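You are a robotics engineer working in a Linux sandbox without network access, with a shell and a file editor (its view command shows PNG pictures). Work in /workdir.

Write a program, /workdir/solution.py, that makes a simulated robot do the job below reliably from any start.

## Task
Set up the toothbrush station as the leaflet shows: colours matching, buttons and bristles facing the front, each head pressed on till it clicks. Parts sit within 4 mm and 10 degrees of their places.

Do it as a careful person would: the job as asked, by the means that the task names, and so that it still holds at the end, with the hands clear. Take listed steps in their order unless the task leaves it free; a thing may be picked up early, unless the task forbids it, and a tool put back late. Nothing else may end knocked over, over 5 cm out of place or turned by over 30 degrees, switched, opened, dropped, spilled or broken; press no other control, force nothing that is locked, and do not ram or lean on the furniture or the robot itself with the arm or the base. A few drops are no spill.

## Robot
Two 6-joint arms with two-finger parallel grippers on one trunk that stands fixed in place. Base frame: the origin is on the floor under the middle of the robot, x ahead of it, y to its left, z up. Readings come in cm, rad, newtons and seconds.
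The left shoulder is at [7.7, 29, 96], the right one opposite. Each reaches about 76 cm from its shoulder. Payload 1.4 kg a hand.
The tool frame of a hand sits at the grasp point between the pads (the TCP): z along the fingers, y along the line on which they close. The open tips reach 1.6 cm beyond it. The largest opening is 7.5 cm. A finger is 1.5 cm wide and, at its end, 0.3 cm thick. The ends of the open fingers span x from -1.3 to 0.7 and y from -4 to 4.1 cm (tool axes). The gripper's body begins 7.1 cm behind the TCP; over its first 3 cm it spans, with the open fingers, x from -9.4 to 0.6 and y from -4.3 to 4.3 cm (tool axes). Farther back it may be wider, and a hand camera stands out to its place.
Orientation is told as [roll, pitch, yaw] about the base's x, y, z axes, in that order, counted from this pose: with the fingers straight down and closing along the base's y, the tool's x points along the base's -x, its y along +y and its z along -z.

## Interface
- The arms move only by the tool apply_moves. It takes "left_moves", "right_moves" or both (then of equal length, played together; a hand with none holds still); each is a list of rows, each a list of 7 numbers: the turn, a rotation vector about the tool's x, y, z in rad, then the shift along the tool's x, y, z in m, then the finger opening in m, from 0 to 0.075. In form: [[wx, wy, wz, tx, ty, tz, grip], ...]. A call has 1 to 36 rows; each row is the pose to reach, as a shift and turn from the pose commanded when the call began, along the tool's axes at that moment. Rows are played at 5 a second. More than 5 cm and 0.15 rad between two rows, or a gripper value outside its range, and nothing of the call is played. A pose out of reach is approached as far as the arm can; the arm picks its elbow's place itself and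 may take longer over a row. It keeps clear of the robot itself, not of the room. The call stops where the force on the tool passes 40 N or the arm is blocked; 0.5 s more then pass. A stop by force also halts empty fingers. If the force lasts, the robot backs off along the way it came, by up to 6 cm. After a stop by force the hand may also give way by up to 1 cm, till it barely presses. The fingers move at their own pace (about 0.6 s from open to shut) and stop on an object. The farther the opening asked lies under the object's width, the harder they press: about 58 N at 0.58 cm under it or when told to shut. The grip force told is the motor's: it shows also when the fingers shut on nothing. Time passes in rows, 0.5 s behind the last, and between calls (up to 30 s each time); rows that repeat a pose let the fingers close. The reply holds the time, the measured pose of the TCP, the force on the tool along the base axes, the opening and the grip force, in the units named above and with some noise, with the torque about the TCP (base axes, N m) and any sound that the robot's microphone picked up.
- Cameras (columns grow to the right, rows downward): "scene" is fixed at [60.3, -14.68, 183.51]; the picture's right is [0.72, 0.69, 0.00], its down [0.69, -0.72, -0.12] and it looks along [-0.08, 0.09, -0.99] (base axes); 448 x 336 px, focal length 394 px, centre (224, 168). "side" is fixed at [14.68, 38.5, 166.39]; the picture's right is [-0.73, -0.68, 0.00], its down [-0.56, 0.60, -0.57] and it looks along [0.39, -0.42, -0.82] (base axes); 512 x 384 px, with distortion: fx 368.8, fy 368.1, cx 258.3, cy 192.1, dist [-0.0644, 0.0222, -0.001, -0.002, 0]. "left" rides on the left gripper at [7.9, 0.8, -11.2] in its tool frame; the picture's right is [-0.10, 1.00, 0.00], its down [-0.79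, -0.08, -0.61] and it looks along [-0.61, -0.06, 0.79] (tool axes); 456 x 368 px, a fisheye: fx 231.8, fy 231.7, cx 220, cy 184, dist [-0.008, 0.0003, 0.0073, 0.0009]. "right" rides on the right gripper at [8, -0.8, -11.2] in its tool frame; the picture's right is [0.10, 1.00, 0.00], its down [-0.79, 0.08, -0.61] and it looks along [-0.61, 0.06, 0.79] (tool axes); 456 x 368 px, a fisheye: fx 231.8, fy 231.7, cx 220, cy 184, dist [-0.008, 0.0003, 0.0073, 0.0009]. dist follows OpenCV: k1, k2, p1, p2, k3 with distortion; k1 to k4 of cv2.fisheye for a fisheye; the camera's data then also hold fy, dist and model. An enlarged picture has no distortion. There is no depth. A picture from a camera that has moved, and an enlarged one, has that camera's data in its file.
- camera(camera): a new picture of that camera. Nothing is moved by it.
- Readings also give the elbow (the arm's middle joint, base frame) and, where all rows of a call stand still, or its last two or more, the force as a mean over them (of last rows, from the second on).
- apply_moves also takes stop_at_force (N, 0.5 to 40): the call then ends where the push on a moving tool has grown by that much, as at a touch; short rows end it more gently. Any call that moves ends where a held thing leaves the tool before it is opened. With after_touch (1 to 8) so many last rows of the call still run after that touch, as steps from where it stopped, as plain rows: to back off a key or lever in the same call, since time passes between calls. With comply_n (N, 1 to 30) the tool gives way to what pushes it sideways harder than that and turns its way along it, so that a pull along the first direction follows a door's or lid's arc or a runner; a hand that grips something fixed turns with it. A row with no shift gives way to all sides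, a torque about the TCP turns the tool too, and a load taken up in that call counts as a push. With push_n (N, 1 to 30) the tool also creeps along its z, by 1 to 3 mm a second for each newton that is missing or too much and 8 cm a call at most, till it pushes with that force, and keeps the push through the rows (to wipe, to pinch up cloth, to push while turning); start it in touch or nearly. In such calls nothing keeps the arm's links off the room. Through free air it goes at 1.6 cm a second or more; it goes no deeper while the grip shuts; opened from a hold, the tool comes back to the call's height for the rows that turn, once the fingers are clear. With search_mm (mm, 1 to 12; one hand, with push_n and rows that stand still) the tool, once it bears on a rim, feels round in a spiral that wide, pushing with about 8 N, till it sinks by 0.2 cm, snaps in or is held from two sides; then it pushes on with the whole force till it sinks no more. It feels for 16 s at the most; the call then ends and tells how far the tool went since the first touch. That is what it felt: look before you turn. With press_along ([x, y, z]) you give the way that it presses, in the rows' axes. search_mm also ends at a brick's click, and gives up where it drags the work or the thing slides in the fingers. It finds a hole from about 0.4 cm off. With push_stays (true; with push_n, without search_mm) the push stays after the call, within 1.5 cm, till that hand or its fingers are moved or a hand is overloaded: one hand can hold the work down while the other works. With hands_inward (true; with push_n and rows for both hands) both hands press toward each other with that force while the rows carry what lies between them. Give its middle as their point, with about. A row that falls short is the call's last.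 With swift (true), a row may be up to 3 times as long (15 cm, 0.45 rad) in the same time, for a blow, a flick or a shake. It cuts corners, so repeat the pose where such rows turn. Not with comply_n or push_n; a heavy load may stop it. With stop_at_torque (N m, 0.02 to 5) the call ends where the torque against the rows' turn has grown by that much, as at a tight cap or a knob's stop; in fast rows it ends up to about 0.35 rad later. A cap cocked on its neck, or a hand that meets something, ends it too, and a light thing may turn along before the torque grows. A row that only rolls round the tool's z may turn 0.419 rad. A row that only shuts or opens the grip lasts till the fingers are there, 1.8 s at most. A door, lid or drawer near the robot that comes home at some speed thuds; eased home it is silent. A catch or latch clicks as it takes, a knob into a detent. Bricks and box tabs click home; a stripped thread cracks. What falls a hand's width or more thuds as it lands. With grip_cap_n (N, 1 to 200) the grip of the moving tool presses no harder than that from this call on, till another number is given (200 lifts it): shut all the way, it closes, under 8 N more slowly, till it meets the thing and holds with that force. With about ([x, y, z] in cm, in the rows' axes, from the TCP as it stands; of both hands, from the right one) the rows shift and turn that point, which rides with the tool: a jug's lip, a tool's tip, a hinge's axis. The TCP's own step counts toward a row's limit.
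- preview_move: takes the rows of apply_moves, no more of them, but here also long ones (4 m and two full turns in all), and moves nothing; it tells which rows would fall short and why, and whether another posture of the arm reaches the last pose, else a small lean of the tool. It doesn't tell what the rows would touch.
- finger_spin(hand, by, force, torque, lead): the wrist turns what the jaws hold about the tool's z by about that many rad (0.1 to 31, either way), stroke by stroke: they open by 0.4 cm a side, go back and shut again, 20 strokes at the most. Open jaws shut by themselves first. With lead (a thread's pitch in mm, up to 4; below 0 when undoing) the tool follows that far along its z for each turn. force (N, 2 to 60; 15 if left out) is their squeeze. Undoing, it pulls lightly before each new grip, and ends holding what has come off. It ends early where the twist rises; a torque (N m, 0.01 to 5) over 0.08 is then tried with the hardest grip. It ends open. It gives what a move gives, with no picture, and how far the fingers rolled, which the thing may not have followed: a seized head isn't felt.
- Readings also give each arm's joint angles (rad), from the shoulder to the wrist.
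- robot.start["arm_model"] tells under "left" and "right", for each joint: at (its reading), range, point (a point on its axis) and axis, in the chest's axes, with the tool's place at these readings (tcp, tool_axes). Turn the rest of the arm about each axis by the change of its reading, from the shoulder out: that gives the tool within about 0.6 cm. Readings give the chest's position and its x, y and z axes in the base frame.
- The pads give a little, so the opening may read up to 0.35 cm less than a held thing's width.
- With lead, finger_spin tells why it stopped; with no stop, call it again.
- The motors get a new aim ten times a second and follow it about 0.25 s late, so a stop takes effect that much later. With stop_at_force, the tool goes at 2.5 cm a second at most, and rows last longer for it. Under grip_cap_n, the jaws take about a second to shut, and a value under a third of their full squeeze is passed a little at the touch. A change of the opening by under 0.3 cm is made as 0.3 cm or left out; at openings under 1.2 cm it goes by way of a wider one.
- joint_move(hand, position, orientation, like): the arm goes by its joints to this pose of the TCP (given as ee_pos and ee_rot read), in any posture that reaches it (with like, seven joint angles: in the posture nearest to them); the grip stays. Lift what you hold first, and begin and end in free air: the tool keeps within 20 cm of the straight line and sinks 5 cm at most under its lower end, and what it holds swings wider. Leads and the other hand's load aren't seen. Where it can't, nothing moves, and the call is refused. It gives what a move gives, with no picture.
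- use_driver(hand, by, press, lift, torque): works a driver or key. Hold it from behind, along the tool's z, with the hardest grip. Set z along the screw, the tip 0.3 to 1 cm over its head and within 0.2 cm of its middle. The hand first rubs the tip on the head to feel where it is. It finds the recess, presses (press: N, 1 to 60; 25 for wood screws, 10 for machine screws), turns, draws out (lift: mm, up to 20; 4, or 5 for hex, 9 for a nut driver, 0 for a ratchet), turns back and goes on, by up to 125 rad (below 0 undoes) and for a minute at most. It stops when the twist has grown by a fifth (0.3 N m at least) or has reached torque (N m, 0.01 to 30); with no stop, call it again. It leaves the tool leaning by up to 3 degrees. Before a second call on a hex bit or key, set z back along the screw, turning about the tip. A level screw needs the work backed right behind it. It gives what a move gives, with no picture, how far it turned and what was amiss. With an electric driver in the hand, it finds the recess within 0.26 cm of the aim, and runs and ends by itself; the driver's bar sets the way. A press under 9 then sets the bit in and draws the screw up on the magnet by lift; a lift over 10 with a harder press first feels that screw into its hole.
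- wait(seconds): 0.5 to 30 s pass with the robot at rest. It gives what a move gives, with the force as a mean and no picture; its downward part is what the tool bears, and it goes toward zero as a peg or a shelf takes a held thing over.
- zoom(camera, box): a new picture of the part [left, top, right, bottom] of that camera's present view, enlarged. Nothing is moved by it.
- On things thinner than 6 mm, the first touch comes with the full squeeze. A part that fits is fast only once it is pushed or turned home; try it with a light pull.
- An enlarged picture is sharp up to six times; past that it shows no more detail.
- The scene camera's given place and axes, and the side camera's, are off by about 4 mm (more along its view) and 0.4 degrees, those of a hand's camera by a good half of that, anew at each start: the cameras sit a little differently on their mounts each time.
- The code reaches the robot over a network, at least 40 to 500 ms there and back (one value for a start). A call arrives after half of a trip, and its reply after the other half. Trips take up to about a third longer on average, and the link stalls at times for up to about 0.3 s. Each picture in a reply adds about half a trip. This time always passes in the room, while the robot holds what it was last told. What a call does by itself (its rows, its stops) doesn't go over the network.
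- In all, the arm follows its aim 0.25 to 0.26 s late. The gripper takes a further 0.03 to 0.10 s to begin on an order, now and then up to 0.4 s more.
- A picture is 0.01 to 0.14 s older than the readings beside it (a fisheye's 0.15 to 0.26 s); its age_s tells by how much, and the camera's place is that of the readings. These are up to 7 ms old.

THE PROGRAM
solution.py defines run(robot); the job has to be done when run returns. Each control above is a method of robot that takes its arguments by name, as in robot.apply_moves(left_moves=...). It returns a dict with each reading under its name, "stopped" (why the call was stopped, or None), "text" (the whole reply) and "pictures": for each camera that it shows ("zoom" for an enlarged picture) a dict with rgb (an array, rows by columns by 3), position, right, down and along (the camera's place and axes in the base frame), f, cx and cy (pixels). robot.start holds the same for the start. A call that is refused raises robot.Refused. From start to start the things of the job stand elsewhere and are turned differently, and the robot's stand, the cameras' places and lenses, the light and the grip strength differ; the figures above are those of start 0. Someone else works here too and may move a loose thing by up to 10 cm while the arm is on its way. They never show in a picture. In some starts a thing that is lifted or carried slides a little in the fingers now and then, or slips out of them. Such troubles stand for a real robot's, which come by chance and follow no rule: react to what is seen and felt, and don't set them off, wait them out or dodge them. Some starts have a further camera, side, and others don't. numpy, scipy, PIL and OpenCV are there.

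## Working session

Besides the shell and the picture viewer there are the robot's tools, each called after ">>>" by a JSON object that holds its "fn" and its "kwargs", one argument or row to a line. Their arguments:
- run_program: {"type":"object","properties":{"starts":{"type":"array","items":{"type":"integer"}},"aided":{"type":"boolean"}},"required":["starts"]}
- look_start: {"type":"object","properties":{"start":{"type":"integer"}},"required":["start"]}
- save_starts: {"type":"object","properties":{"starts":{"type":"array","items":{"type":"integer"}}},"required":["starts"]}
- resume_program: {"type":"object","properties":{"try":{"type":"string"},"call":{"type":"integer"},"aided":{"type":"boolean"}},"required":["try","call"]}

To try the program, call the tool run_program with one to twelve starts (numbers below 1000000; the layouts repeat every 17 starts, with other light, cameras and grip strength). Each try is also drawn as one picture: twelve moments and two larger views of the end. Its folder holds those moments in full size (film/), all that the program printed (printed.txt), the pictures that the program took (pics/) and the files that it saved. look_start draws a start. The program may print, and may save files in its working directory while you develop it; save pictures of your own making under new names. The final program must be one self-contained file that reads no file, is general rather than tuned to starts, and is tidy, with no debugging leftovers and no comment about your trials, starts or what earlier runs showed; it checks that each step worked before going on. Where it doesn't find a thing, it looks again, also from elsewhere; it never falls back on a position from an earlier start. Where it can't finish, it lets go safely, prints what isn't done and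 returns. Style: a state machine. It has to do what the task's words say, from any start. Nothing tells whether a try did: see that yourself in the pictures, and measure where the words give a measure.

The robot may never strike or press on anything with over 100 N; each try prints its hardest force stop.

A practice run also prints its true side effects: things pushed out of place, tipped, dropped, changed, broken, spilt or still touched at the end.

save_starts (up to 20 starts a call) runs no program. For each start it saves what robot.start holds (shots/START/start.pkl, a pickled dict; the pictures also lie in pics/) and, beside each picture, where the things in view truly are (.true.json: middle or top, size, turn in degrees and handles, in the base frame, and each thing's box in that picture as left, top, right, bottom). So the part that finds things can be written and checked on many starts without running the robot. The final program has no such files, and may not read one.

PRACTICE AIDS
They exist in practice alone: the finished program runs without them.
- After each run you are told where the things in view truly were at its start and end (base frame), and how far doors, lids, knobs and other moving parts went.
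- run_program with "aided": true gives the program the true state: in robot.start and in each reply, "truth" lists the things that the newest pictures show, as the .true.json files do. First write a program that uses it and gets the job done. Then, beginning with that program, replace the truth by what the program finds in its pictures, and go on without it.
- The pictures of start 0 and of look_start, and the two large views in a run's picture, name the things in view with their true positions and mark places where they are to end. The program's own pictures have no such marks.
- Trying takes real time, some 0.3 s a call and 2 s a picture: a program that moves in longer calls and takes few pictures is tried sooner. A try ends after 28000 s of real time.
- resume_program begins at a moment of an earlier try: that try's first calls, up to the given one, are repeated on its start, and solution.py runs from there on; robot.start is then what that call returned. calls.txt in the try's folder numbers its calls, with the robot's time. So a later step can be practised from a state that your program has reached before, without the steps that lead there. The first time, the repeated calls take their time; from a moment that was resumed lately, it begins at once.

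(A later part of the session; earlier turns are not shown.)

```bash
cd /workdir && cat src/p8*.py src/p9*.py
```

```text
# ------------------------------------------------------------------ scouting

# Views that take in the table: the point looked at (from the station, y toward the arm's own
# side) and the way the camera looks.
ROUND = [((0, 8), (0.6, -0.3, -0.7)), ((0, 24), (0.3, 0.1, -0.9)), ((0, 16), (0.4, -0.7, -0.6)),
         ((-12, 22), (0.2, -0.3, -0.9)), ((6, 24), (0.8, 0.2, -0.6))]
HEADROOM = 12.0
VOXEL = 0.6


class Scout(Rig):
    """Finds the station, the board, the leaflet and the parts."""

    def __init__(self, robot):
        super().__init__(robot)
        self.album, self.spots, self.mirages = [], None, {}
        self.rng = np.random.default_rng(0)
        lowest = min(arm.hand().p[2] for arm in self.arms.values())
        self.world.put(Body("table", "table", []), None, Pose((lowest - 15) * EZ), spread(0, 0))

    def level(self):
        return self.world.pose("table").p[2]

    def field(self, arm):
        """Points that span the useful part of a hand camera's view."""
        return self.world.eye(arm).out(np.transpose(combinations((-16, 16), (-15, 3), (15,))))

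    def sight_fingers(self, arm):
        """Learns how a camera sits on its hand from where it shows the fingers."""
        fingers = Body("fingers", "fingers", fingers_shape(arm.opening))
        picture = self.look(arm, arm.hand().out(np.transpose(combinations((-3, 1), (-5, 5), (-1, 2.5)))))
        self.world.put(fingers, arm.side, Pose(), spread(0.03, 0.1))
        match = self.world.measure(picture, arm, "fingers")
        self.world.forget("fingers")
        return match.clear

    # ---- the station

    def station_guesses(self, picture):
        """Poses and socket colours of the station: wherever three coloured rims lie in a row."""
        blobs = [[cv2.minAreaRect(outline)[:2] + (colour,) for outline in cv2.findContours(
            np.uint8(picture.match(colour) > 0.5), cv2.RETR_EXTERNAL, cv2.CHAIN_APPROX_NONE)[0]
            if len(outline) >= 20] for colour in COLOURS]
        eye = picture.eye.p
        for triple in itertools.product(*blobs):
            pixels, sizes, colours = zip(*triple)
            at = picture.on_level(pixels, eye[2] - 1)
            order = np.argsort(-at[:, 1])
            at = eye + (at[order] - eye) * norm(SOCKETS[0] - SOCKETS[2]) / max(norm(at[order[0]] - at[order[2]]), 1e-6)
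            widths = np.max(sizes, 1)[order] * picture.eye.into(at)[:, 2] / picture.f
            if norm(at[1] - at.mean(0)) < 0.5 and (abs(widths - 3.8) < 1.3).all():
                R = yawed(heading(at[0] - at[2]) - 90)
                yield Pose(at.mean(0) - R @ SOCKETS[1], R), [colours[k] for k in order]

    def sight_station(self, arm, picture):
        """Measures the station where it is expected, or else wherever the picture shows it."""
        world = self.world
        known = "station" in world.bodies
        if known and world.doubt("station", arm.side, world.middle("station")) < 0.8:
            if self.measure(arm, picture, ["station"])[0].ok:
                return True
        guesses = [(Body("station", "station", station_shape(colours), colours), pose)
                   for pose, colours in self.station_guesses(picture)][:6]
        former = world.bodies.pop("station") if known and not world.parts() else None
        matches = [world.match(picture, body, pose, spread(0.6, 4)) for body, pose in guesses]
        if former:
            world.bodies["station"] = former
        good = [k for k, match in enumerate(matches) if match.clear]
        if not good:
            return False
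        best = max(good, key=lambda k: matches[k].merit)
        if not known:
            self.set_up(*guesses[best])
        elif norm(matches[best].middle.p - world.middle("station")) > 1 + 4 * world.doubt(
                "station", arm.side, world.middle("station")):
            world.loosen("station", spread([8, 8, 0], [0, 0, 20]))
        world.absorb(picture, arm, "station", matches[best])
        self.measure(arm, picture, ["board"])
        return True

    def set_up(self, station, pose):
        """Begins the world with the station, and the board and the table under it."""
        world, rise = self.world, (STATION_HEIGHT + BOARD_HEIGHT) * EZ
        world.put(world.bodies["table"], None, Pose(pose.p * EZ - rise), spread([0, 0, 4], 0.03))
        world.put(station, "table", Pose(square_to(pose.p, EZ) + rise, pose.R),
                  spread([5, 5, 0.02], [0.05, 0.05, 8]))
        world.put(Body("board", "board", board_shape()), "station", Pose(-STATION_HEIGHT * EZ),
                  spread([1.5, 1.5, 0.01], [0.02, 0.02, 3]))
        world.hand_over("board", "table")
        station.sure = world.bodies["board"].sure = True
        self.planner.widen(pose.out([(0, side * (BOARD_HALF[1] + 4), 0) for side in (-1, 1)]))

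    def find_station(self):
        """Has each arm look over the table, from one high place after another, till it sees the station."""
        for arm in self.arms.values():
            self.park(self.planner.other(arm))
            for pitch, yaw, y in ((25, -10, 14), (40, -25, 22), (45, 0, 10), (30, 20, 16)):
                self.travel(arm, arm.solve(Pose([36, arm.sign * y, 104], aim(pitch, arm.sign * yaw))))
                if self.sight_fingers(arm) & self.sight_station(arm, self.look(arm, self.field(arm))):
                    break
        return "station" in self.world.bodies

    # ---- pictures of the table

    def photograph(self, arm, target, way, distance=32):
        """Adds a wide and a narrow picture of a place, taken looking this way, to the album."""
        other, way = self.planner.other(arm), unit(way)
        self.park(other)
        if self.view(arm, star(target, 1), distance, lambda ways: 3 * norm(ways - way), list(self.world.bodies),
                     self.level() + HEADROOM):
            for points in (self.field(arm), star(target, 15)):
                picture = self.look(arm, points)
                self.sight_station(arm, picture)
                picture.arm, picture.q = arm, arm.q
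                picture.open = self.uncovered(picture, self.arms.values(), list(self.world.bodies))
                self.album.append(picture)

    def go_round(self, jitter=0.0):
        """Fills the album with views of the whole table."""
        self.album = []
        for arm in reversed(self.arms.values()):
            for (x, y), way in ROUND:
                target = self.world.pose("station").out([x, arm.sign * y, -STATION_HEIGHT])
                self.photograph(arm, target + self.rng.normal(size=3) * (25, 25, 0) * jitter,
                                np.multiply(way, (1, arm.sign, 1)) + self.rng.normal(size=3) * jitter)

    def go_about(self, place, jitter):
        """Fills the album with views of one place."""
        self.album = []
        place = np.r_[place[:2], self.level()]
        for arm in sorted(self.arms.values(), key=lambda arm: arm.sign * place[1]):
            for way in ((0.3, -0.6, -0.8), (0.6, 0.3, -0.8)):
                self.photograph(arm, place, np.multiply(way, (1, arm.sign, 1)) + self.rng.normal(size=3) * jitter)

    def uncovered(self, picture, arms, but):
        """A mask of the pixels in which neither these arms nor known things hide the table."""
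        u, v = np.meshgrid(*[(np.arange(76) + 0.5) * size / 76 - 0.5 for size in picture.size])
        way = picture.rays(np.c_[u.ravel(), v.ravel()])
        ends = picture.eye.p + along((picture.eye.p[2] - self.level()) / np.maximum(-way[:, 2], 0.2), way)
        covered = self.world.hidden(ends, picture.eye.p, but, arms).reshape(u.shape)
        return cv2.resize(np.float32(~ndimage.binary_dilation(covered)), tuple(picture.size))

    def likeness(self, colour):
        """A function that tells how well points have this colour wherever the album shows them."""
        layers = []
        for picture in self.album:
            picture.eye = picture.arm.frames(picture.q)[0] @ picture.arm.eye_in_hand()
            shown = picture.open * self.uncovered(picture, [], ["station", "board"])
            shown[[0, -1]] = shown[:, [0, -1]] = 0
            weight = shown * np.float32(np.sqrt(picture.f / 300))
            layers.append((picture, np.dstack([weight * picture.match(colour), weight])))

        def judge(points):
            flat = points.reshape(-1, 3)
            rows = np.float32(np.pad(flat, ((0, -len(flat) % 500), (0, 0)))).reshape(-1, 500, 3)
            total = sum(picture.sample(layer, picture.quick_pixels(rows)) for picture, layer in layers)
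            return (total[..., 0] / (total[..., 1] + 0.5)).ravel()[:len(flat)].reshape(points.shape[:-1])
        return judge

    # ---- the room

    def map_table(self):
        """Finds the leaflet, the spots where a part can be put down, and how wide the table is."""
        world, wood, board = self.world, self.likeness("wood"), self.world.pose("board")
        x, y, yaw = combinations(np.arange(11, 36, 0.7), np.arange(-35, 36, 1.0), np.arange(-30, 31, 2.0))
        tried = board @ Pose(np.c_[x, y, 0 * x - BOARD_HEIGHT], yawed(yaw))
        before = [(-0.8, y, 0) for y in range(-20, 21, 8)] + [(1.5, y, 0) for y in (-22.5, 22.5)]
        behind = [(0.8, y, 0) for y in range(-20, 21, 8)] + [(1.5, y, 0) for y in (-20, 20)]
        score = wood(tried.out(before)).mean(1) - wood(tried.out(behind)).mean(1)
        if score.max() > 0.4:
            pose = world.pose("table").inverse() @ tried[score.argmax()] @ Pose(R=LEAFLET_LEAN)
            world.put(Body("leaflet", "leaflet", leaflet_shape()), "table", pose, spread(0, 0))
        x, y = np.meshgrid(np.arange(-40, 15, 1.5), np.arange(-60, 61, 1.5))
        on_board = (abs(x) < BOARD_HALF[0]) & (abs(y) < BOARD_HALF[1])
        by_board = (abs(x) < BOARD_HALF[0] + 2) & (abs(y) < BOARD_HALF[1] + 2)
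        points = board.out(np.dstack([x, y, np.where(on_board, 0, -BOARD_HEIGHT)]))
        firm = ndimage.binary_fill_holes(by_board | (wood(points) > 0.3))
        self.spots = board.into(points[ndimage.binary_erosion(firm, np.ones((11, 11))) | on_board])
        self.planner.widen(points[ndimage.binary_erosion(firm, np.ones((7, 9))) | on_board])

    def free_spots(self):
        return self.world.pose("board").out(self.spots)

    # ---- parts

    def spot(self, body):
        """Puts a part where the album shows it best, as a guess. False if it shows it nowhere."""
        world, judge = self.world, self.likeness("cream" if body.colour == "pale" else body.colour)
        right, left = self.planner.sides
        grid = np.stack(np.meshgrid(np.arange(17, 85, VOXEL), np.arange(right - 4, left + 4, VOXEL),
                                    self.level() + np.arange(0.5, 8, 0.9), indexing="ij"), -1)
        filled, span = judge(grid), int((WIDTH[body.kind] + 4) / VOXEL)
        lumps = np.maximum(filled - ndimage.uniform_filter(filled, (span, span, 1)) - 0.15, 0).ravel() ** 3
        if lumps.sum() == 0:
            return False
        seeds = grid.reshape(-1, 3)[self.rng.choice(len(lumps), 5000, p=lumps / lumps.sum())]
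        fits = [self.fit_lump(body, judge, seeds, tilt) for tilt in (0, 90, None)]
        rarity = {"ring": (0, 0.22, 0.22), "handle": (0, 0, 0.1)}.get(body.kind, (0, 0, 0.04))
        best = int(np.argmax(np.subtract([score for score, _ in fits], rarity)))
        score, pose = fits[best]
        if score < 0.18:
            return False
        pose, bearing = self.right_way_up(body, pose @ Pose(-body.middle)), heading(pose.axis)
        cov = spread(0.3, 0) + spread(0, [(3, 3, 8)[best], 3, 3], yawed(bearing + 90))
        cov += spread(0, [0, 0, 60 * (body.kind in FACED)], pose.R)
        body.sure = False
        world.put(body, "table", world.pose("table").inverse() @ pose, cov)
        return True

    def fit_lump(self, body, judge, seeds, tilt):
        """The pose of a part's middle, near one of the seeds and at this tilt (None: at any), in
        which its colour best fills it and ends with it. Returns the score and that pose."""
        inner, outer = (np.vstack(points) - body.middle for points in
                        zip(*[part.probes(body.colour) for part in body.shape if isinstance(part, Lathe)]))
        outer = outer[shape_distance(body, outer + body.middle) > 0.5]
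        angles = self.rng.uniform(0, (360, 180, 360), seeds.shape)
        angles[:, 1] = angles[:, 1] if tilt is None else tilt
        offsets = turned(self.attitude(angles), inner[self.rng.integers(len(inner), size=len(seeds))])
        state = np.c_[seeds - offsets, angles]
        for count, shift in ((150, 0.6), (80, 0.4), (40, 0.25), (20, 0.15), (1, 0)):
            poses = Pose(state[:, :3], self.attitude(state[:, 3:]))
            inside = poses.out(inner)
            score = judge(inside).mean(1) - 0.8 * judge(poses.out(outer)).mean(1)
            score -= 0.2 * ramp(inside[..., 2].min(1) - self.level(), 5.5, 7) + self.on_liner(poses.p)
            score -= (self.planner.room_gaps(inside[:, ::3], 0, ["board"]) < -0.3).mean(1)
            if tilt is None:
                upper = outer[::2, 2] * poses.axis[:, 2:] > 0
                support = np.where(upper, self.planner.room_gaps(poses.out(outer[::2]), 0), FAR).min(1)
                score -= 0.15 * ramp(support, 0.5, 2)
            for mirage in self.mirages.get(body.name, ()):
                score -= (norm(poses.p - mirage.p) < 2) * np.where(abs(poses.axis @ mirage.axis) > 0.93, 0.3, 0.06)
            best = np.argsort(-score)[:count]
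            state = np.repeat(state[best], 12, 0)
            steps = self.rng.normal(size=state.shape) * shift * (1, 1, 1, 12, 12 * (tilt is None), 40)
            steps[::12] = 0
            state += steps
        return score.max(), poses[best[0]]

    def on_liner(self, points):
        """Which points lie on a socket's liner, which has the colour of a handle and a ring."""
        apart = self.world.pose("station").into(points)[..., None, :] - np.array(SOCKETS)
        return ((norm(apart[..., :2]) < 2.2) & (apart[..., 2] < 1.2)).any(-1)

    @staticmethod
    def attitude(angles):
        """Rotations from (bearing, tilt, spin about the own axis), in degrees."""
        return yawed(angles[:, 0]) @ turn(along(np.radians(angles[:, 1]), EY)) @ yawed(angles[:, 2])

    def right_way_up(self, body, pose):
        """Of a part with two like ends, the top is the upper one; or, if it lies, the one away from the board."""
        away = np.sign(self.world.pose("board").into(pose.out(body.middle))[0]) * self.world.pose("board").R[:, 0]
        alike = body.kind in ("ring", "timer")
        return pose @ body.flip() if alike and pose.axis @ (EZ + 0.5 * away) < 0 else pose

    def examine(self, name, views=3):
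        """Looks at a part closely, from several sides if need be. It is sure once it was seen
        clearly, and is known well enough to be taken or judged. Returns whether it was there."""
        world, body = self.world, self.world.bodies[name]
        arms = sorted(self.arms.values(), key=lambda arm: -arm.sign * world.middle(name)[1])
        ways, seen, missed = [], 0, 0
        for arm in [arms[0]] + ([arms[0], arms[1]] * views)[:views - 1]:
            pose = world.pose(name)
            face = pose.R[:, 0] if body.kind in FACED else unit(EX - EZ)

            def cost_of_way(way):
                return (5 * (way[:, 2] + 0.95 - 0.25 * abs(pose.axis[2])) ** 2 - 0.5 * way @ face + (way @ pose.axis) ** 2
                        + sum(3 * ramp(angle_between(way, old), 60, 0) for old in ways))
            self.park(self.planner.other(arm))
            if not self.view(arm, pose.out(body.skin[::7]), 22, cost_of_way, [name, body.parent, "station", "board"],
                             self.level() + HEADROOM):
                continue
            ways.append(world.middle(name) - world.eye(arm).p)
            match, = self.see(arm, [name], 2.5)
            seen, missed = seen + (match.clear if body.loose else match.ok), missed + match.absent
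            body.sure = seen > missed
            if self.known(body) if body.sure else missed > seen + (not body.loose):
                break
        body.sure = seen > missed and self.plausible(body)
        return body.sure

    def plausible(self, body):
        """A loose part lies neither on a liner nor within another thing."""
        middle = self.world.middle(body.name)[None]
        return not body.loose or not (self.on_liner(middle) | (self.planner.room_gaps(middle, 0, [body.name]) < -0.2))[0]

    def known(self, body):
        doubts = self.world.turn_doubt(body.name)
        return (self.world.doubt(body.name, "station", self.world.middle(body.name)) < 0.25
                and doubts[:2].max() < 3 and (body.kind not in FACED or doubts[2] < 3))

# ------------------------------------------------------------------ handling

GRIP_FORCE = {"handle": 35, "ring": 12, "head": 200, "timer": 20, "beaker": 20}
PRESS_FORCE = 34
STEP = 0.2


class Worker(Scout):
    """Takes parts, fits them and lets them go."""

    def __init__(self, robot):
        super().__init__(robot)
        self.doubted = set()

    def take(self, arm, body, grasp):
        """Shuts the fingers on a part. grasp is the hand's pose in the part's axes."""
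        def hand(back=0.0):
            return self.world.pose(body.name) @ grasp @ Pose(-back * EZ)
        planned = hand()
        self.park(self.planner.other(arm))
        self.travel(arm, arm.joints_for(hand(BACK_OFF)), WIDTH[body.kind] + HOLDS[body.kind][3])
        self.confirm(arm, body)
        change = planned.to(hand())
        if norm(change[:3]) > 1.2 or norm(change[3:]) > 0.25:
            raise Setback("the %s has shifted" % body.name)
        self.glide(arm, hand(BACK_OFF - 1))
        self.glide(arm, hand(), stop_at_force=18)
        self.see(arm, [body.name], 1.5, seek=False)
        self.settle(arm, hand(), 0.08, 3)
        self.set_grip(arm, 0.0, GRIP_FORCE[body.kind])
        if not self.grips(arm, body):
            body.sure = False
            self.set_grip(arm, WIDTH[body.kind] + HOLDS[body.kind][3])
            raise Setback("the fingers did not shut on the %s" % body.name)
        self.attach(arm, body)

    def confirm(self, arm, body):
        """Checks that a part is still there. If it did not show from here before and was there
        all the same, it need not show now."""
        match, = self.see(arm, [body.name], 1.5)
        if body.name in self.doubted:
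            self.doubted.discard(body.name)
        elif not match.ok:
            body.sure = False
            self.doubted.add(body.name)
            raise Setback("the %s is not where it was" % body.name)

    @staticmethod
    def grips(arm, body):
        return -0.7 < arm.opening - WIDTH[body.kind] < 0.3

    def attach(self, arm, body):
        """The fingers have shut on a part: it rides with the hand, centred between them."""
        world = self.world
        world.hand_over(body.name, arm.side)
        body.sure = True
        world.loosen(body.name, spread([0.05, 0.3, 0.05], [2, 1.0, 2]) + spread(0, [0, 0, 3], body.local.R))
        ends = np.array([-1, 1]) * max(body.middle[2], 1.5)

        def model():
            points = body.local.out(body.middle + along(ends, EZ))
            A = np.zeros((2, len(world.cov)))
            A[:, world.slots[body.name]] = [lever(points.mean(0), point)[1] for point in points]
            return points[:, 1], A
        world.update(model, np.eye(2) / 0.03 ** 2, np.zeros(2))

    @staticmethod
    def holding(body, pose, height=0.0):
        """The hand's pose that has a held part this high above a pose."""
        return pose.shifted(height * EZ) @ body.local.inverse()

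    def offset(self, body, pose):
        return self.world.pose(body.name).p - pose.p

    def watch(self, arm, point, names):
        """Has the other hand's camera look at a point across this hand's line of sight."""
        sight = unit(square_to(point - self.world.eye(arm).p, EZ))
        return self.view(self.planner.other(arm), star(point, 0.7), 17,
                         lambda way: 2 * (way @ sight) ** 2 + 4 * (way[:, 2] + 0.55) ** 2, names)

    def nudge(self, arm, hand, **how):
        self.play(arm, np.tile(arm.joints_for(hand), (2, 1)), **how)

    def aim_down(self, arm, body, seat, mouth):
        """Brings a held part to just above the mouth over its seat. It comes from above each
        time, since the joints' friction is then the same and can be made up for."""
        for attempt in range(5):
            if attempt:
                self.nudge(arm, self.holding(body, seat, mouth + 5 * STEP), free=False)
            for height in mouth + STEP * np.arange(4, 0, -1):
                self.nudge(arm, self.holding(body, seat, height))
            if norm(self.offset(body, seat)[:2]) < 0.08 + 0.02 * attempt:
                break

    def lower(self, arm, body, seat, mouth, last):
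        """Lowers a held part until it bears on something or is at the height last above its seat,
        and steers it till it is past the mouth. Returns the height that it has come to."""
        height = reached = self.offset(body, seat)[2]
        while height > last and reached - height < 0.4:
            guided = reached < mouth - 0.3
            height = max(height - STEP * (1.5 if guided else 1), last)
            self.nudge(arm, self.holding(body, seat, height), free=False)
            reached = self.offset(body, seat)[2]
            if not guided and reached - height < STEP:
                arm.bias += 0.4 * (arm.joints_for(self.holding(body, seat, reached)) - arm.q)
        return reached

    def push(self, arm, body, seat, force):
        """Bears straight down on a held part with this force, and keeps it over its seat."""
        there = self.holding(body, seat, self.offset(body, seat)[2])
        arm.bias += 0.5 * (arm.joints_for(there) - arm.q)
        arm.bear(body.local.p, force * EZ)
        self.nudge(arm, there, free=False)

    def push_home(self, arm, body, seat):
        """Pushes a held part down ever harder till it clicks, then eases off."""
        unloaded, force = arm.bias.copy(), 0.0
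        for _ in range(24):
            if self.clicked() or arm.force[2] > PRESS_FORCE or self.offset(body, seat)[2] < -1.5:
                break
            force = min(force + (4 if force < 20 else 2.5), arm.force[2] + 8)
            self.push(arm, body, seat, force)
        for left in (0.75, 0.5, 0.25, 0, 0):
            arm.bias = unloaded + min(2 * left + 0.5, 1) * (arm.bias - unloaded)
            self.push(arm, body, seat, left * force)

    def clicked(self):
        return "snap" in self.sounds or "click" in self.sounds

    def let_go(self, arm, body, parent, pose, cov):
        """Opens the fingers, where the part will come to rest at this pose, and backs away."""
        self.nudge(arm, arm.hand(), free=False)
        self.set_grip(arm, WIDTH[body.kind] + RELEASE)
        self.world.put(body, parent, self.world.pose(parent).inverse() @ pose, cov)
        self.glide(arm, arm.hand() @ Pose(-BACK_OFF * EZ))

    def put_down(self, arm, body, stage):
        """Puts a held part down at a free pose on the table or the board."""
        world = self.world
        self.park(self.planner.other(arm))
        self.travel(arm, arm.joints_for(self.holding(body, stage, LIFT)))
        self.see(arm, [body.name], 4.0)
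        self.glide(arm, self.holding(body, stage, 0.9), 0.6)
        self.lower(arm, body, stage, 0.0, -0.5)
        rest = stage.shifted(square_to(self.offset(body, stage), EZ))
        rolls = spread(0, [0, 0, 20 * (stage.axis[2] < 0.5)], stage.R)
        self.let_go(arm, body, "table", rest, spread([0.4, 0.4, 0.05], [1, 1, 3]) + rolls)
        body.sure = False

    def withdraw(self, arm):
        """Takes the hand out of a tight place: upward with a part, else rather backward."""
        hand, load = arm.hand(), self.planner.load(arm)
        ways = [EZ] if load else [-hand.axis, unit(EZ - hand.axis), EZ]
        paths = [arm.joints_for(line(hand, hand.shifted(BACK_OFF * way), 1.0)) for way in ways]
        paths = [path for path in paths if arm.leeway(path).min() > 0]
        rooms = [min(self.planner.room(arm, path, arm.opening, passing=True).min(), 0.3) for path in paths]
        if paths and hand.p[2] < self.level() + 26:
            self.follow(arm, paths[int(np.argmax(rooms))], 0.7)
```

```bash
cd /workdir && cat src/pa*.py; cat dev.py; cat build.py; cat replay.py; cat lg.sh; cat z1.py
```

```text
# ---------------------------------------------------------------------- task

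HOVER = 1.3
RETRY_OFFSETS = [(0, 0, 0), (0, 0, 0), (0.15, 0, 0), (-0.15, 0, 0), (0, 0.15, 0), (0, -0.15, 0)]
MOST_TRIES, MOST_SEARCHES, MOST_SETBACKS = 10, 10, 40


class State(enum.Enum):
    SURVEY = enum.auto()
    CHOOSE = enum.auto()
    SEARCH = enum.auto()
    PLAN = enum.auto()
    FETCH = enum.auto()
    STAGE = enum.auto()
    CARRY = enum.auto()
    ALIGN = enum.auto()
    INSERT = enum.auto()
    PRESS = enum.auto()
    RELEASE = enum.auto()
    REVIEW = enum.auto()
    RECOVER = enum.auto()
    FINISH = enum.auto()
    END = enum.auto()


class Job:
    """A part and its seat, a point in the axes of its base. The part is free of the base from the
    height clear above the seat, and is guided by it below the height mouth."""

    def __init__(self, name, kind, colour, base, seat, clear, mouth):
        self.part = Body(name, kind, PART_SHAPES[kind](colour), colour)
        self.name, self.kind, self.base, self.seat = name, kind, base, seat
        self.clear, self.mouth = clear, mouth
        self.turn_cost = np.where((YAWS == 0) | (kind not in FACED), 0,
                                  6 + 0.05 * abs(YAWS) if kind == "handle" else np.inf)
        self.tries = self.searches = self.snags = 0
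        self.checked, self.last_seen = True, None


def leaflet_steps(socket_colours):
    """The jobs in the leaflet's order: handles, rings, heads, timer, beaker."""
    def in_station(name, kind, colour, hole):
        return Job(name, kind, colour, "station", hole - WELL_DEPTH * EZ, WELL_DEPTH + 0.1, WELL_DEPTH + 0.1)

    def on_handle(kind, own_colour, colour, seat, mouth):
        return Job("%s for the %s handle" % (kind, colour), kind, own_colour, colour + " handle", seat * EZ,
                   SHAFT_TIP - seat, mouth - seat)
    return [[in_station(c + " handle", "handle", c, hole) for c, hole in zip(socket_colours, SOCKETS)],
            [on_handle("ring", c, c, SHOULDER, COLLAR_TOP) for c in socket_colours],
            [on_handle("head", "pale", c, COLLAR_TOP, SHAFT_TIP) for c in socket_colours],
            [in_station("timer", "timer", "purple", WELLS["timer"])],
            [in_station("beaker", "beaker", "blue", WELLS["beaker"])]]


class Task(Worker):
    """The state machine. Each state is a method that returns the next state; a setback in any
    of them leads to RECOVER."""

    def __init__(self, robot):
        super().__init__(robot)
        self.steps, self.jobs, self.reviewed = [], [], False
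        self.job = self.arm = self.grasp = self.stopover = None
        self.yaw, self.cameras, self.misses, self.setbacks = 0, [], 0, 0

    def run(self):
        state = State.SURVEY
        while state is not State.END:
            try:
                state = getattr(self, state.name.lower())()
            except Setback as setback:
                print("Setback:", setback)
                self.setbacks += 1
                state = State.RECOVER if self.setbacks < MOST_SETBACKS + 3 else State.END
        left = [job.name for job in self.jobs if not self.done(job)] if self.jobs else ["everything"]
        print("Not done: " + ", ".join(left) if left else "The station is set up.")

    # ---- how things stand

    def goal(self, job, yaw=0.0):
        return Pose(self.world.pose(job.base).out(job.seat), self.world.pose("station").R @ yawed(yaw))

    def found(self, job):
        return job.name in self.world.bodies and job.part.sure

    def present_yaw(self, job):
        return heading(self.goal(job).R.T @ self.world.pose(job.name).R[:, 0])

    def misfit(self, job):
        """How far (cm) a part's foot is beside and above its seat, and its tilt (degrees)."""
        miss = self.goal(job).inverse() @ self.world.pose(job.name)
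        return norm(miss.p[:2]), miss.p[2], angle_between(miss.axis, EZ)

    def seated(self, job):
        if not self.found(job) or job.part.parent != job.base:
            return False
        beside, above, tilt = self.misfit(job)
        return np.hypot(beside, above) < 0.3 and tilt < 7

    def yaws(self, job):
        """The turns from the front of a handle and of the head that is clicked on it and turns with it."""
        heads = [other for other in self.jobs if other.kind == "head" and other.base == job.name]
        return np.array([self.present_yaw(each) for each in [job] + list(filter(self.seated, heads))])

    def done(self, job):
        if job.kind != "handle" or not self.seated(job):
            return self.seated(job)
        return abs(self.yaws(job)).max() < 6 or abs(self.yaws(job).mean()) < 2.5

    def engaged(self, job):
        """Whether a part is in its socket or on its shaft."""
        beside, above, tilt = self.misfit(job)
        return beside < 0.35 and above < job.mouth - 0.4 and tilt < 12

    def lose(self, job):
        job.last_seen = self.world.middle(job.name)
        self.world.forget(job.name)

    # ---- finding

    def survey(self):
        if not self.find_station():
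            return State.FINISH
        self.go_round()
        self.map_table()
        self.steps = leaflet_steps(self.world.bodies["station"].colour)
        self.jobs = sum(self.steps, [])
        for job in sorted(self.jobs, key=lambda job: -WIDTH[job.kind]):
            self.spot(job.part)
        return State.CHOOSE

    def choose(self):
        """What is in a hand comes first, then what is not found, then a look at earlier steps."""
        due = self.due()
        for self.arm in self.arms.values():
            load = self.planner.load(self.arm)
            if load:
                self.job = next(job for job in self.jobs if job.part is load)
                return State.CARRY if self.job in due and self.grips(self.arm, load) else State.STAGE
        lacking = [job for job in self.jobs if not (self.found(job) and self.plausible(job.part))]
        if lacking:
            self.job = min(lacking, key=lambda job: job.name not in self.world.bodies)
            return State.SEARCH
        for job in self.jobs:
            job.last_seen = self.world.middle(job.name)
            job.checked &= bool(due) or self.reviewed
        self.reviewed = not due
        self.job = next((job for job in self.jobs if not job.checked), None)
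        return State.REVIEW if self.job else State.PLAN if due else State.FINISH

    def due(self):
        """The open jobs of the first step that is not done."""
        for step in self.steps:
            if not all(self.done(job) for job in step):
                return [job for job in step if not self.done(job) and job.base in self.world.bodies]
        return []

    def search(self):
        """Makes sure of a part. If it is not where it seemed, looks at its seat and round about."""
        job, world = self.job, self.world
        if job.name in world.bodies:
            if self.examine(job.name):
                job.searches, job.checked = 0, True
                return State.CHOOSE
            self.dismiss(job)
        job.searches += 1
        if job.searches > MOST_SEARCHES:
            return State.FINISH
        if job.searches % 4 == 1 and job.base in world.bodies and job.last_seen is not None:
            if norm(job.last_seen - self.goal(job).p) < 14:
                job.part.sure = False
                world.put(job.part, job.base, world.pose(job.base).inverse() @ self.goal(job), RATTLE)
                return State.SEARCH
        if job.searches % 2 == 0 or not self.album:
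            if job.last_seen is not None and job.searches % 4 != 0:
                self.go_about(job.last_seen, 0.04 * job.searches)
            else:
                self.go_round(0.02 * job.searches)
        self.spot(job.part)
        return State.CHOOSE

    def dismiss(self, job):
        """Gives up the place where a part seemed to be."""
        self.mirages.setdefault(job.name, []).append(self.world.pose(job.name) @ Pose(job.part.middle))
        self.world.forget(job.name)

    def review(self):
        """Looks once more at a part that is in place."""
        self.examine(self.job.name)
        self.job.checked = True
        return State.CHOOSE

    # ---- moving a part

    def plan(self):
        """Chooses the next move: straight to a seat, by way of the table, or of a part in the way."""
        world, due = self.world, sorted(self.due(), key=lambda job: self.world.middle(job.name)[0] // 4)
        moves = []
        for job in due:
            move = self.planner.transfer(job.part, self.goal(job), job.turn_cost, self.free_spots(), job.clear + HOVER)
            moves += [(job, move)] if move else []
            if move and move[2] is None:
                break
        moves = moves or self.way_out(due[0])
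        if moves:
            self.job, (self.arm, self.grasp, self.stopover) = moves[-1]
            self.job.tries += 1
        if any(job.tries > MOST_TRIES or job.snags > MOST_TRIES for job in self.jobs):
            return State.FINISH
        return State.FETCH if moves else State.CHOOSE

    def way_out(self, job):
        """For a job with no move: by turns looks at its part again, clears the way, and seeks it elsewhere."""
        job.snags += 1
        if job.snags % 4 == 0:
            self.dismiss(job)
        job.part.sure = job.snags % 4 > 1
        return self.clearing_moves(job) if job.snags % 4 == 3 else []

    def clearing_moves(self, job):
        """A move that takes the nearest loose part out of the way of a job, as a list."""
        place, spots = self.world.middle(job.name), self.free_spots()
        loose = [other for other in self.jobs if other is not job and other.base == "station" and not self.done(other)]
        for other in sorted(loose, key=lambda other: norm(self.world.middle(other.name) - place)):
            if norm(self.world.middle(other.name) - place) < 20:
                move = self.planner.transfer(other.part, self.goal(other), other.turn_cost,
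                                             spots[norm(spots - place) > 22], other.clear + HOVER, aside=True)
                if move:
                    return [(other, move)]
        return []

    def fetch(self):
        """Takes a part. One that is in place already and needs only a push or a small turn stays there."""
        job, arm = self.job, self.arm
        self.album, self.mirages, self.misses, self.sounds = [], {}, 0, ""
        in_place = (self.stopover is None and job.part.parent == job.base and self.engaged(job)
                    and abs(self.present_yaw(job)) < 20)
        self.take(arm, job.part, self.grasp)
        if in_place:
            self.yaw, self.cameras = self.wanted_yaw(job), [arm]
            self.glide(arm, self.holding(job.part, self.goal(job, self.yaw), self.misfit(job)[1] + 0.1), 0.4)
            return State.INSERT
        self.glide(arm, arm.hand().shifted(LIFT * EZ), 0.7)
        self.see(arm, [job.name])
        if not self.grips(arm, job.part):
            raise Setback("the %s has slipped" % job.name)
        return State.CARRY if self.stopover is None else State.STAGE

    def wanted_yaw(self, job):
        """The turn at which to leave a part: if a head is askew on its handle, they share the error."""
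        yaws = self.yaws(job)
        return yaws[0] - yaws.mean() if job.kind in FACED else yaws[0]

    def stage(self):
        stopover, self.stopover = self.stopover, None
        if stopover is None:
            stopover = self.planner.resting_place(self.arm, self.job.part, self.free_spots())
        if stopover is None:
            raise Setback("there is no place for the %s" % self.job.name)
        self.put_down(self.arm, self.job.part, stopover)
        return State.CHOOSE

    def carry(self):
        """Brings the part above its seat, and the other hand's camera to watch."""
        job, arm = self.job, self.arm
        costs = job.turn_cost + self.planner.stance_cost(
            arm, job.part, self.holding(job.part, self.goal(job, YAWS)), WIDTH[job.kind] + RELEASE, job.clear + HOVER)
        if self.misses >= len(RETRY_OFFSETS) or not np.isfinite(costs).any():
            return State.STAGE
        self.yaw = YAWS[costs.argmin()] + self.wanted_yaw(job) * (job.kind in FACED)
        self.travel(arm, arm.joints_for(self.holding(job.part, self.goal(job, self.yaw), job.clear + HOVER)))
        watched = self.watch(arm, self.goal(job).p + (job.clear + 0.5) * EZ, [job.name, job.base])
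        self.cameras = [arm] + [self.planner.other(arm)] * watched
        return State.ALIGN

    def sight(self):
        """Measures the part and its base with the cameras at hand. Returns the part's matches."""
        job, world = self.job, self.world
        points = np.vstack([star(self.goal(job).p + job.mouth * EZ, 3), world.pose(job.name).out(job.part.skin)])
        return [self.see(arm, [job.name, job.base], 0.5, points)[0] for arm in self.cameras]

    def align(self):
        job, arm = self.job, self.arm
        for _ in range(4):
            before = self.holding(job.part, self.goal(job, self.yaw), job.clear + HOVER - 0.3)
            matches = self.sight()
            after = self.holding(job.part, self.goal(job, self.yaw), job.clear + HOVER - 0.3)
            if not self.grips(arm, job.part) or job.base not in self.world.bodies:
                raise Setback("the %s has slipped" % job.name)
            steady = norm(before.to(after)[:3]) < 0.15 and norm(arm.hand().to(after)[:3]) < 0.4
            if steady and any(match.ok for match in matches):
                return State.INSERT
            self.glide(arm, after, 0.5)
        self.misses += 1
        return State.INSERT if any(match.ok for match in matches) else State.CARRY

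    def insert(self):
        job, arm = self.job, self.arm
        seat = self.goal(job, self.yaw).shifted(RETRY_OFFSETS[self.misses % len(RETRY_OFFSETS)])
        if not self.engaged(job):
            if job.clear > job.mouth:
                self.glide(arm, self.holding(job.part, seat, job.mouth + 1.0), 0.4)
            self.aim_down(arm, job.part, seat, job.mouth)
        height = self.lower(arm, job.part, seat, job.mouth, -0.1)
        if job.kind == "head" and height < job.mouth - 0.4:
            return State.PRESS
        if height < 0.5:
            return State.RELEASE
        self.misses += 1
        self.glide(arm, self.holding(job.part, seat, job.clear + HOVER), 0.4)
        self.unsettle(job.base)
        return State.ALIGN if self.misses < len(RETRY_OFFSETS) else State.STAGE

    def unsettle(self, base):
        """A handle that was touched may have moved in its socket."""
        for job in self.jobs:
            if job.name == base:
                job.checked = False
                self.world.loosen(base, spread([0.06, 0.06, 0], [0.2, 0.2, 1.5]))

    def press(self):
        self.push_home(self.arm, self.job.part, self.goal(self.job))
        return State.RELEASE

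    def release(self):
        """Lets the part go on its seat, and looks how it sits. A head that has not clicked sits higher."""
        job, part = self.job, self.job.part
        proud = job.kind == "head" and not self.clicked()
        rest = self.goal(job, self.present_yaw(job)).shifted(0.7 * proud * EZ)
        play = 0.08 if job.base == "station" else 0.03
        self.let_go(self.arm, part, job.base, rest, spread([play, play, 0.06 + 0.3 * proud], [0.5, 0.5, 2.5]))
        self.unsettle(job.base)
        part.sure = any(match.ok for match in self.sight()) and part.sure
        return State.CHOOSE

    # ---- ending

    def recover(self):
        """Sees what the hands still hold, and takes them clear."""
        self.stopover = None
        for arm in self.arms.values():
            self.stay(arm, 4)
            load = self.planner.load(arm)
            if load and arm.opening < 0.3:
                self.lose(next(job for job in self.jobs if job.part is load))
            if "station" in self.world.bodies:
                self.withdraw(arm)
            if arm.opening < 0.3:
                self.set_grip(arm, 2.0)
        return State.FINISH if self.setbacks >= MOST_SETBACKS else State.CHOOSE if self.jobs else State.SURVEY

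    def finish(self):
        """Puts down what is still held, and takes the hands away."""
        for arm in self.arms.values():
            load = self.planner.load(arm)
            place = load and self.planner.resting_place(arm, load, self.free_spots())
            if place:
                self.put_down(arm, load, place)
            self.park(arm)
        return State.END


def run(robot):
    Task(robot).run()

import pickle,time,traceback
np.set_printoptions(precision=2,suppress=True,linewidth=250)
LOG=open('log.txt','w'); STATE={'call':0,'pic':0,'truth':None,'t0':time.time(),'data':None,'M':{}}
def say(*a): print(*a,file=LOG,flush=True)
def short(n):
    w=n.split(); return w[0]+'-'+w[3][0] if len(w)>3 else w[0][0]+'H' if len(w)==2 else n
class Tap:
    def __init__(s,r): s.r=r; s.start=r.start; s.Refused=r.Refused
    def __getattr__(s,k):
        def f(**kw):
            r=getattr(s.r,k)(**kw); STATE['call']+=1; STATE['reply']=r
            if 'truth' in r and r.get('pictures'): STATE['truth']=r['truth']
            if k=='zoom': STATE['data']=r['pictures']['zoom']
            if k in('apply_moves','wait'):
                h='left' if 'left_moves' in kw else 'right'; rows=kw.get(h+'_moves',[[0]*7])
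                extra={a:b for a,b in r.items() if not a.startswith(('left_','right_','chest','stopped in')) and 'allow a turn' not in a and a not in('t','text','pictures','stopped','truth')}
                say('  #%d t%.0f %s n%d d%.2f g%.2f'%(STATE['call'],r['t'],h[0],len(rows),100*norm(np.array(rows[-1][3:6])),100*rows[-1][6]),{a:b for a,b in kw.items() if 'moves' not in a} or '',np.array(r[h+'_ee_pos']),'F',np.array(r[h+'_force']),'op',r[h+'_opening'],r[h+'_grasp_force'],('STOP '+r['stopped'][:75]) if r['stopped'] else '',extra or '',('TEXT '+r['text'][-200:].replace('\n',' | ')) if 'click' in r['text'] or 'thud' in r['text'] else '')
            return r
        return f
def snapshot(W):
    return dict(arms={h:(a.q.copy(),a.errors.copy(),a.opening) for h,a in W.arms.items()},cov=W.cov.astype(np.float32),slots=dict(W.slots),bodies=[(b.name,b.kind,b.colour,b.parent,b.local.p.copy(),b.local.R.copy(),b.sure) for b in W.bodies.values()])
_mi=Match.__init__
def _m_init(s,middle=None,information=None,pull=None,edges=(),good=(),blended=(),whole=1,surprise=0.0):
    _mi(s,middle,information,pull,edges,good,blended,whole,surprise); k=np.logical_or(good,np.logical_not(blended))
    s.edges,s.good,s.surprise=(edges[k],good[k],surprise) if len(edges) else ((),(),0)
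Match.__init__=_m_init
TN={'handle':'toothbrush handle','ring':'name ring','head':'brush head','timer':'sand timer','beaker':'rinsing beaker'}
def versus(W,n):
    T=STATE['truth']; b=W.bodies.get(n)
    if not T or b is None or b.kind not in TN: return ''
    T=T['things'] if isinstance(T,dict) else T
    for t in T:
        if t['name']=='toothbrush station': STATE['st']=np.array(t['centre'])+(0,0,1.5)
    c=[t for t in T if t['name']==TN[b.kind]]
    if 'st' not in STATE or not c: return ''
    m=W.pose('station').into(W.middle(n))+STATE['st']; t=min(c,key=lambda t:norm(np.array(t['centre'])-m)); P=W.pose('station').inverse()@W.pose(n)
    return 'T%s yaw %.0f/%.0f tilt %.0f/%.0f'%(np.round(10*(m-t['centre'])).astype(int),heading(P.R[:,0]),wrapped(t['yaw']+90),angle_between(P.axis,EZ),t['tilt'])
_wm=World.measure
def _measure(self,picture,arm,name,*a,**k):
    e=self.eye(arm); m=_wm(self,picture,arm,name,*a,**k); name=='fingers' and say('fingers',arm.side,'%.2f/%.1f/%d'%(m.quality,m.surprise,len(m.edges)),(arm.eye_in_hand()@arm.mount.inverse()).p); e2=picture.eye; picture.eye=e
    if len(m.edges): m.px=picture.project(m.edges.place)
    picture.eye=e2; STATE['M'][name]=m; return m
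World.measure=_measure
_look=Rig.look
def _l(self,arm,points):
    p=_look(self,arm,points); STATE['pic']+=1; p.number=STATE['pic']
    d={k:v for k,v in STATE['data'].items() if k!='rgb'}
    pickle.dump((arm.side,STATE['call'],d,snapshot(self.world),STATE['truth']),open('s%03d.pkl'%p.number,'wb')); cv2.imwrite('s%03d.png'%p.number,STATE['data']['rgb'][:,:,::-1])
    return p
Rig.look=_l
_rm=Rig.measure
def _m(self,arm,p,names,*a,**k):
    W=self.world; before=arm.hand(); mid={n:W.middle(n)-W.pose('station').p for n in names if n in W.bodies and 'station' in W.bodies}
    STATE['M']=M={}; out=_rm(self,arm,p,names,*a,**k); d=before.to(arm.hand())
    say('v%03d #%d'%(p.number,STATE['call']),arm.side[0],'f%d'%p.f,'hand %.2f %.2f'%(norm(d[:3]),np.degrees(norm(d[3:]))),' '.join('%s%s:%.2f/%.0f/%d'%('*'*(n in names),short(n),m.quality,m.surprise,len(m.edges)) for n,m in M.items() if len(m.edges) or n in names),' '.join('%s d%s %s'%(short(n),np.round(10*(W.middle(n)-W.pose('station').p-c),1),versus(W,n)) for n,c in mid.items() if n in W.bodies and n not in('station','board')))
    im=cv2.resize(np.uint8(np.clip(p.rgb[:,:,::-1]*255,0,255)),None,fx=1.5,fy=1.5,interpolation=cv2.INTER_CUBIC)
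    for m in M.values():
        for u,g in zip(getattr(m,'px',()),m.good):
            cv2.circle(im,tuple(np.round(((u+.5)*1.5-.5)*16).astype(int)),16,((0,255,0) if m.ok else (255,255,0)) if g else (0,0,255),-1,cv2.LINE_AA,4)
    cv2.imwrite('v%03d.jpg'%p.number,im); return out
Rig.measure=_m
_send=Rig.send; FORCES=[]
def _s(self,arm,rows,**how):
    cmd=arm.solve(arm.chain(arm.told)[0]@rows[-1]); _send(self,arm,rows,**how); r=STATE['reply']; h=arm.side
    FORCES.append((STATE['call'],h,cmd,arm.q.copy(),r[h+'_force'],r.get(h+'_mean force'),r[h+'_torque'],r['stopped'])); return r
Rig.send=_s
def _wrap(name):
    f=getattr(Task,name)
    def g(self):
        say('== %s'%name.upper(),'#%d'%STATE['call'],short(self.job.name) if self.job and name not in('choose','plan','finish') else '','cpu%.0f real%.0f'%(time.process_time(),time.time()-STATE['t0'])) if name!='choose' else 0
        try: r=f(self)
        except Setback as e: say('!!!! SETBACK',e); raise
        W=self.world; j=self.job
        if name=='plan' and r is State.FETCH:
            G=self.grasp; say('   plan',short(j.name),self.arm.side,'h%.1f p%.0f y%.0f'%(G.p[2],np.degrees(np.arctan2(norm(G.axis[:2]),-G.axis[2])),heading(G.R[:,1])-90),self.stopover and (self.stopover.p,self.stopover.axis))
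        if name in('survey','search'):
            for b in W.parts():
                if name=='survey' or b is j.part: say('   ',short(b.name),b.sure,W.middle(b.name),W.pose(b.name).axis,W.pose(b.name).R[:,0])
        if name=='survey':
            for n in('table','station','board','leaflet'):
                if n in W.bodies: say('   ',n,W.pose(n).p,heading(W.pose(n).R[:,1])-90)
        if name in('align','insert','press','release') and j.name in W.bodies: say('   misfit',np.array(self.misfit(j)),10*self.offset(j.part,self.goal(j)),'doubt %.2f'%(10*W.doubt(j.name,j.base,W.pose(j.name).p)),self.sounds,j.part.sure)
        if name=='fetch': say('   held',(j.part.local.inverse()).p,'planned',self.grasp.p,np.degrees(self.grasp.to(j.part.local.inverse())[3:]))
        if name=='review':
            say('   ',short(j.name),self.done(j),j.name in W.bodies and (np.array(self.misfit(j)),self.yaws(j)))
        return r
    setattr(Task,name,g)
for _st in State:
    if _st is not State.END: _wrap(_st.name.lower())
_nudge=Worker.nudge
def _n(self,arm,hand,**how):
    r=_nudge(self,arm,hand,**how); b=self.planner.load(arm)
    if b: say('      off',10*(self.world.pose(b.name).p-(hand@b.local).p),'rot',np.degrees(hand.to(arm.hand())[3:]))
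    return r
Worker.nudge=_n
_run=run
def run(robot):
    pickle.dump(dict(robot.start),open('start.pkl','wb'))
    try: _run(Tap(robot))
    except Exception: say(traceback.format_exc()); raise
    finally: pickle.dump(FORCES,open('forces.pkl','wb')); say('real',time.time()-STATE['t0'],'cpu',time.process_time())
import sys,glob
files=sorted(glob.glob('/workdir/src/p*.py'))+sys.argv[1:]
open('/workdir/solution.py','w').write(''.join(open(f).read().rstrip('\n')+'\n\n' for f in files).rstrip('\n')+'\n')
from lib import *
SHAPES=dict(PART_SHAPES,station=station_shape,board=lambda c:board_shape(),table=lambda c:[],leaflet=lambda c:leaflet_shape())
STARTS={}
def folder(run):
    a=str(run).split(':'); return glob.glob('/workdir/runs/%03d_start%s'%(int(a[0]),a[1] if len(a)>1 else '*'))[0]
def load(run,n):
    d=folder(run)
    if d not in STARTS: STARTS[d]=pickle.load(open(d+'/start.pkl','rb'))
    side,call,data,snap,truth=pickle.load(open(d+'/s%03d.pkl'%n,'rb'))
    data['rgb']=cv2.imread(d+'/s%03d.png'%n)[:,:,::-1].copy()
    arms={h:Arm(STARTS[d],h) for h in('left','right')}; W=World(arms)
    for h,(q,e,o) in snap['arms'].items(): arms[h].q,arms[h].errors,arms[h].opening=q,e,o; arms[h].grip=o
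    c=snap['cov'].astype(float); W.cov=(c+c.T)/2; W.slots=snap['slots']
    for name,kind,colour,parent,p,R,sure in snap['bodies']:
        b=Body(name,kind,SHAPES[kind](colour),colour); b.parent,b.local=parent,Pose(p,R); b.sure=sure; W.bodies[name]=b
    return W,arms[side],data,truth
class Fake:
    class Refused(Exception): pass
    def __init__(s,start): s.start=start
def task_of(run,n):
    W,arm,data,_=load(run,n); d=folder(run)
    T=Task(Fake(STARTS[d])); T.world=W; T.arms=W.arms; T.planner=Planner(W)
    p=Picture(data,arm.gains); p.eye=W.eye(arm); return T,arm,p
#!/bin/bash
# lg.sh folder : short log
grep -v "^  #\|^      off" $1/log.txt | sed -E 's/ [a-zA-Z-]+:[0-9.]+\/[0-9]+\/[0-9]+//g' | cut -c1-${2:-190}
# z1.py run name pics...: big crops of a body with model edges after a re-measure
from seq import *
run=sys.argv[1]; ims=[]
for n in map(int,sys.argv[3:]):
    T,arm,p=task_of(run,n); W=T.world; name=[k for k in W.bodies if short(k)==sys.argv[2]][0]; b=W.bodies[name]
    m=W.match(p,b,W.pose(name),spread(0.15,1.5))
    if m.middle is None: continue
    e,_=W.visible_edges(p,b,m.middle@Pose(-b.middle)); off,sharp,fits,bl,rate=p.find_edges(e,4)
    px=p.project(e.place); lo=np.maximum(px.min(0)-12,0).astype(int); hi=np.minimum(px.max(0)+12,p.size).astype(int); k=500/max(hi-lo)
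    im=cv2.resize(np.uint8(np.clip(p.rgb[lo[1]:hi[1],lo[0]:hi[0],::-1]**.7*255,0,255)),None,fx=k,fy=k,interpolation=cv2.INTER_CUBIC)
    for u,o,s,f,x in zip(px,off,sharp,fits,bl): cv2.circle(im,tuple(np.round(((u-lo+.5)*k-.5)*16).astype(int)),26,(255,0,0) if x else (0,255,0) if s*f>.3 and abs(o)<1.3 else (0,255,255) if abs(o)<1.3 else (0,0,255),-1,cv2.LINE_AA,4)
    print(n,'%.2f %d'%(m.quality,m.count)); ims.append(cv2.copyMakeBorder(im,0,505-im.shape[0],0,max(250-im.shape[1],0),cv2.BORDER_CONSTANT))
w=max(i.shape[1] for i in ims); mont([cv2.copyMakeBorder(i,0,0,0,w-i.shape[1],cv2.BORDER_CONSTANT) for i in ims],'tmp/m.png',max(1,1600//w))
```

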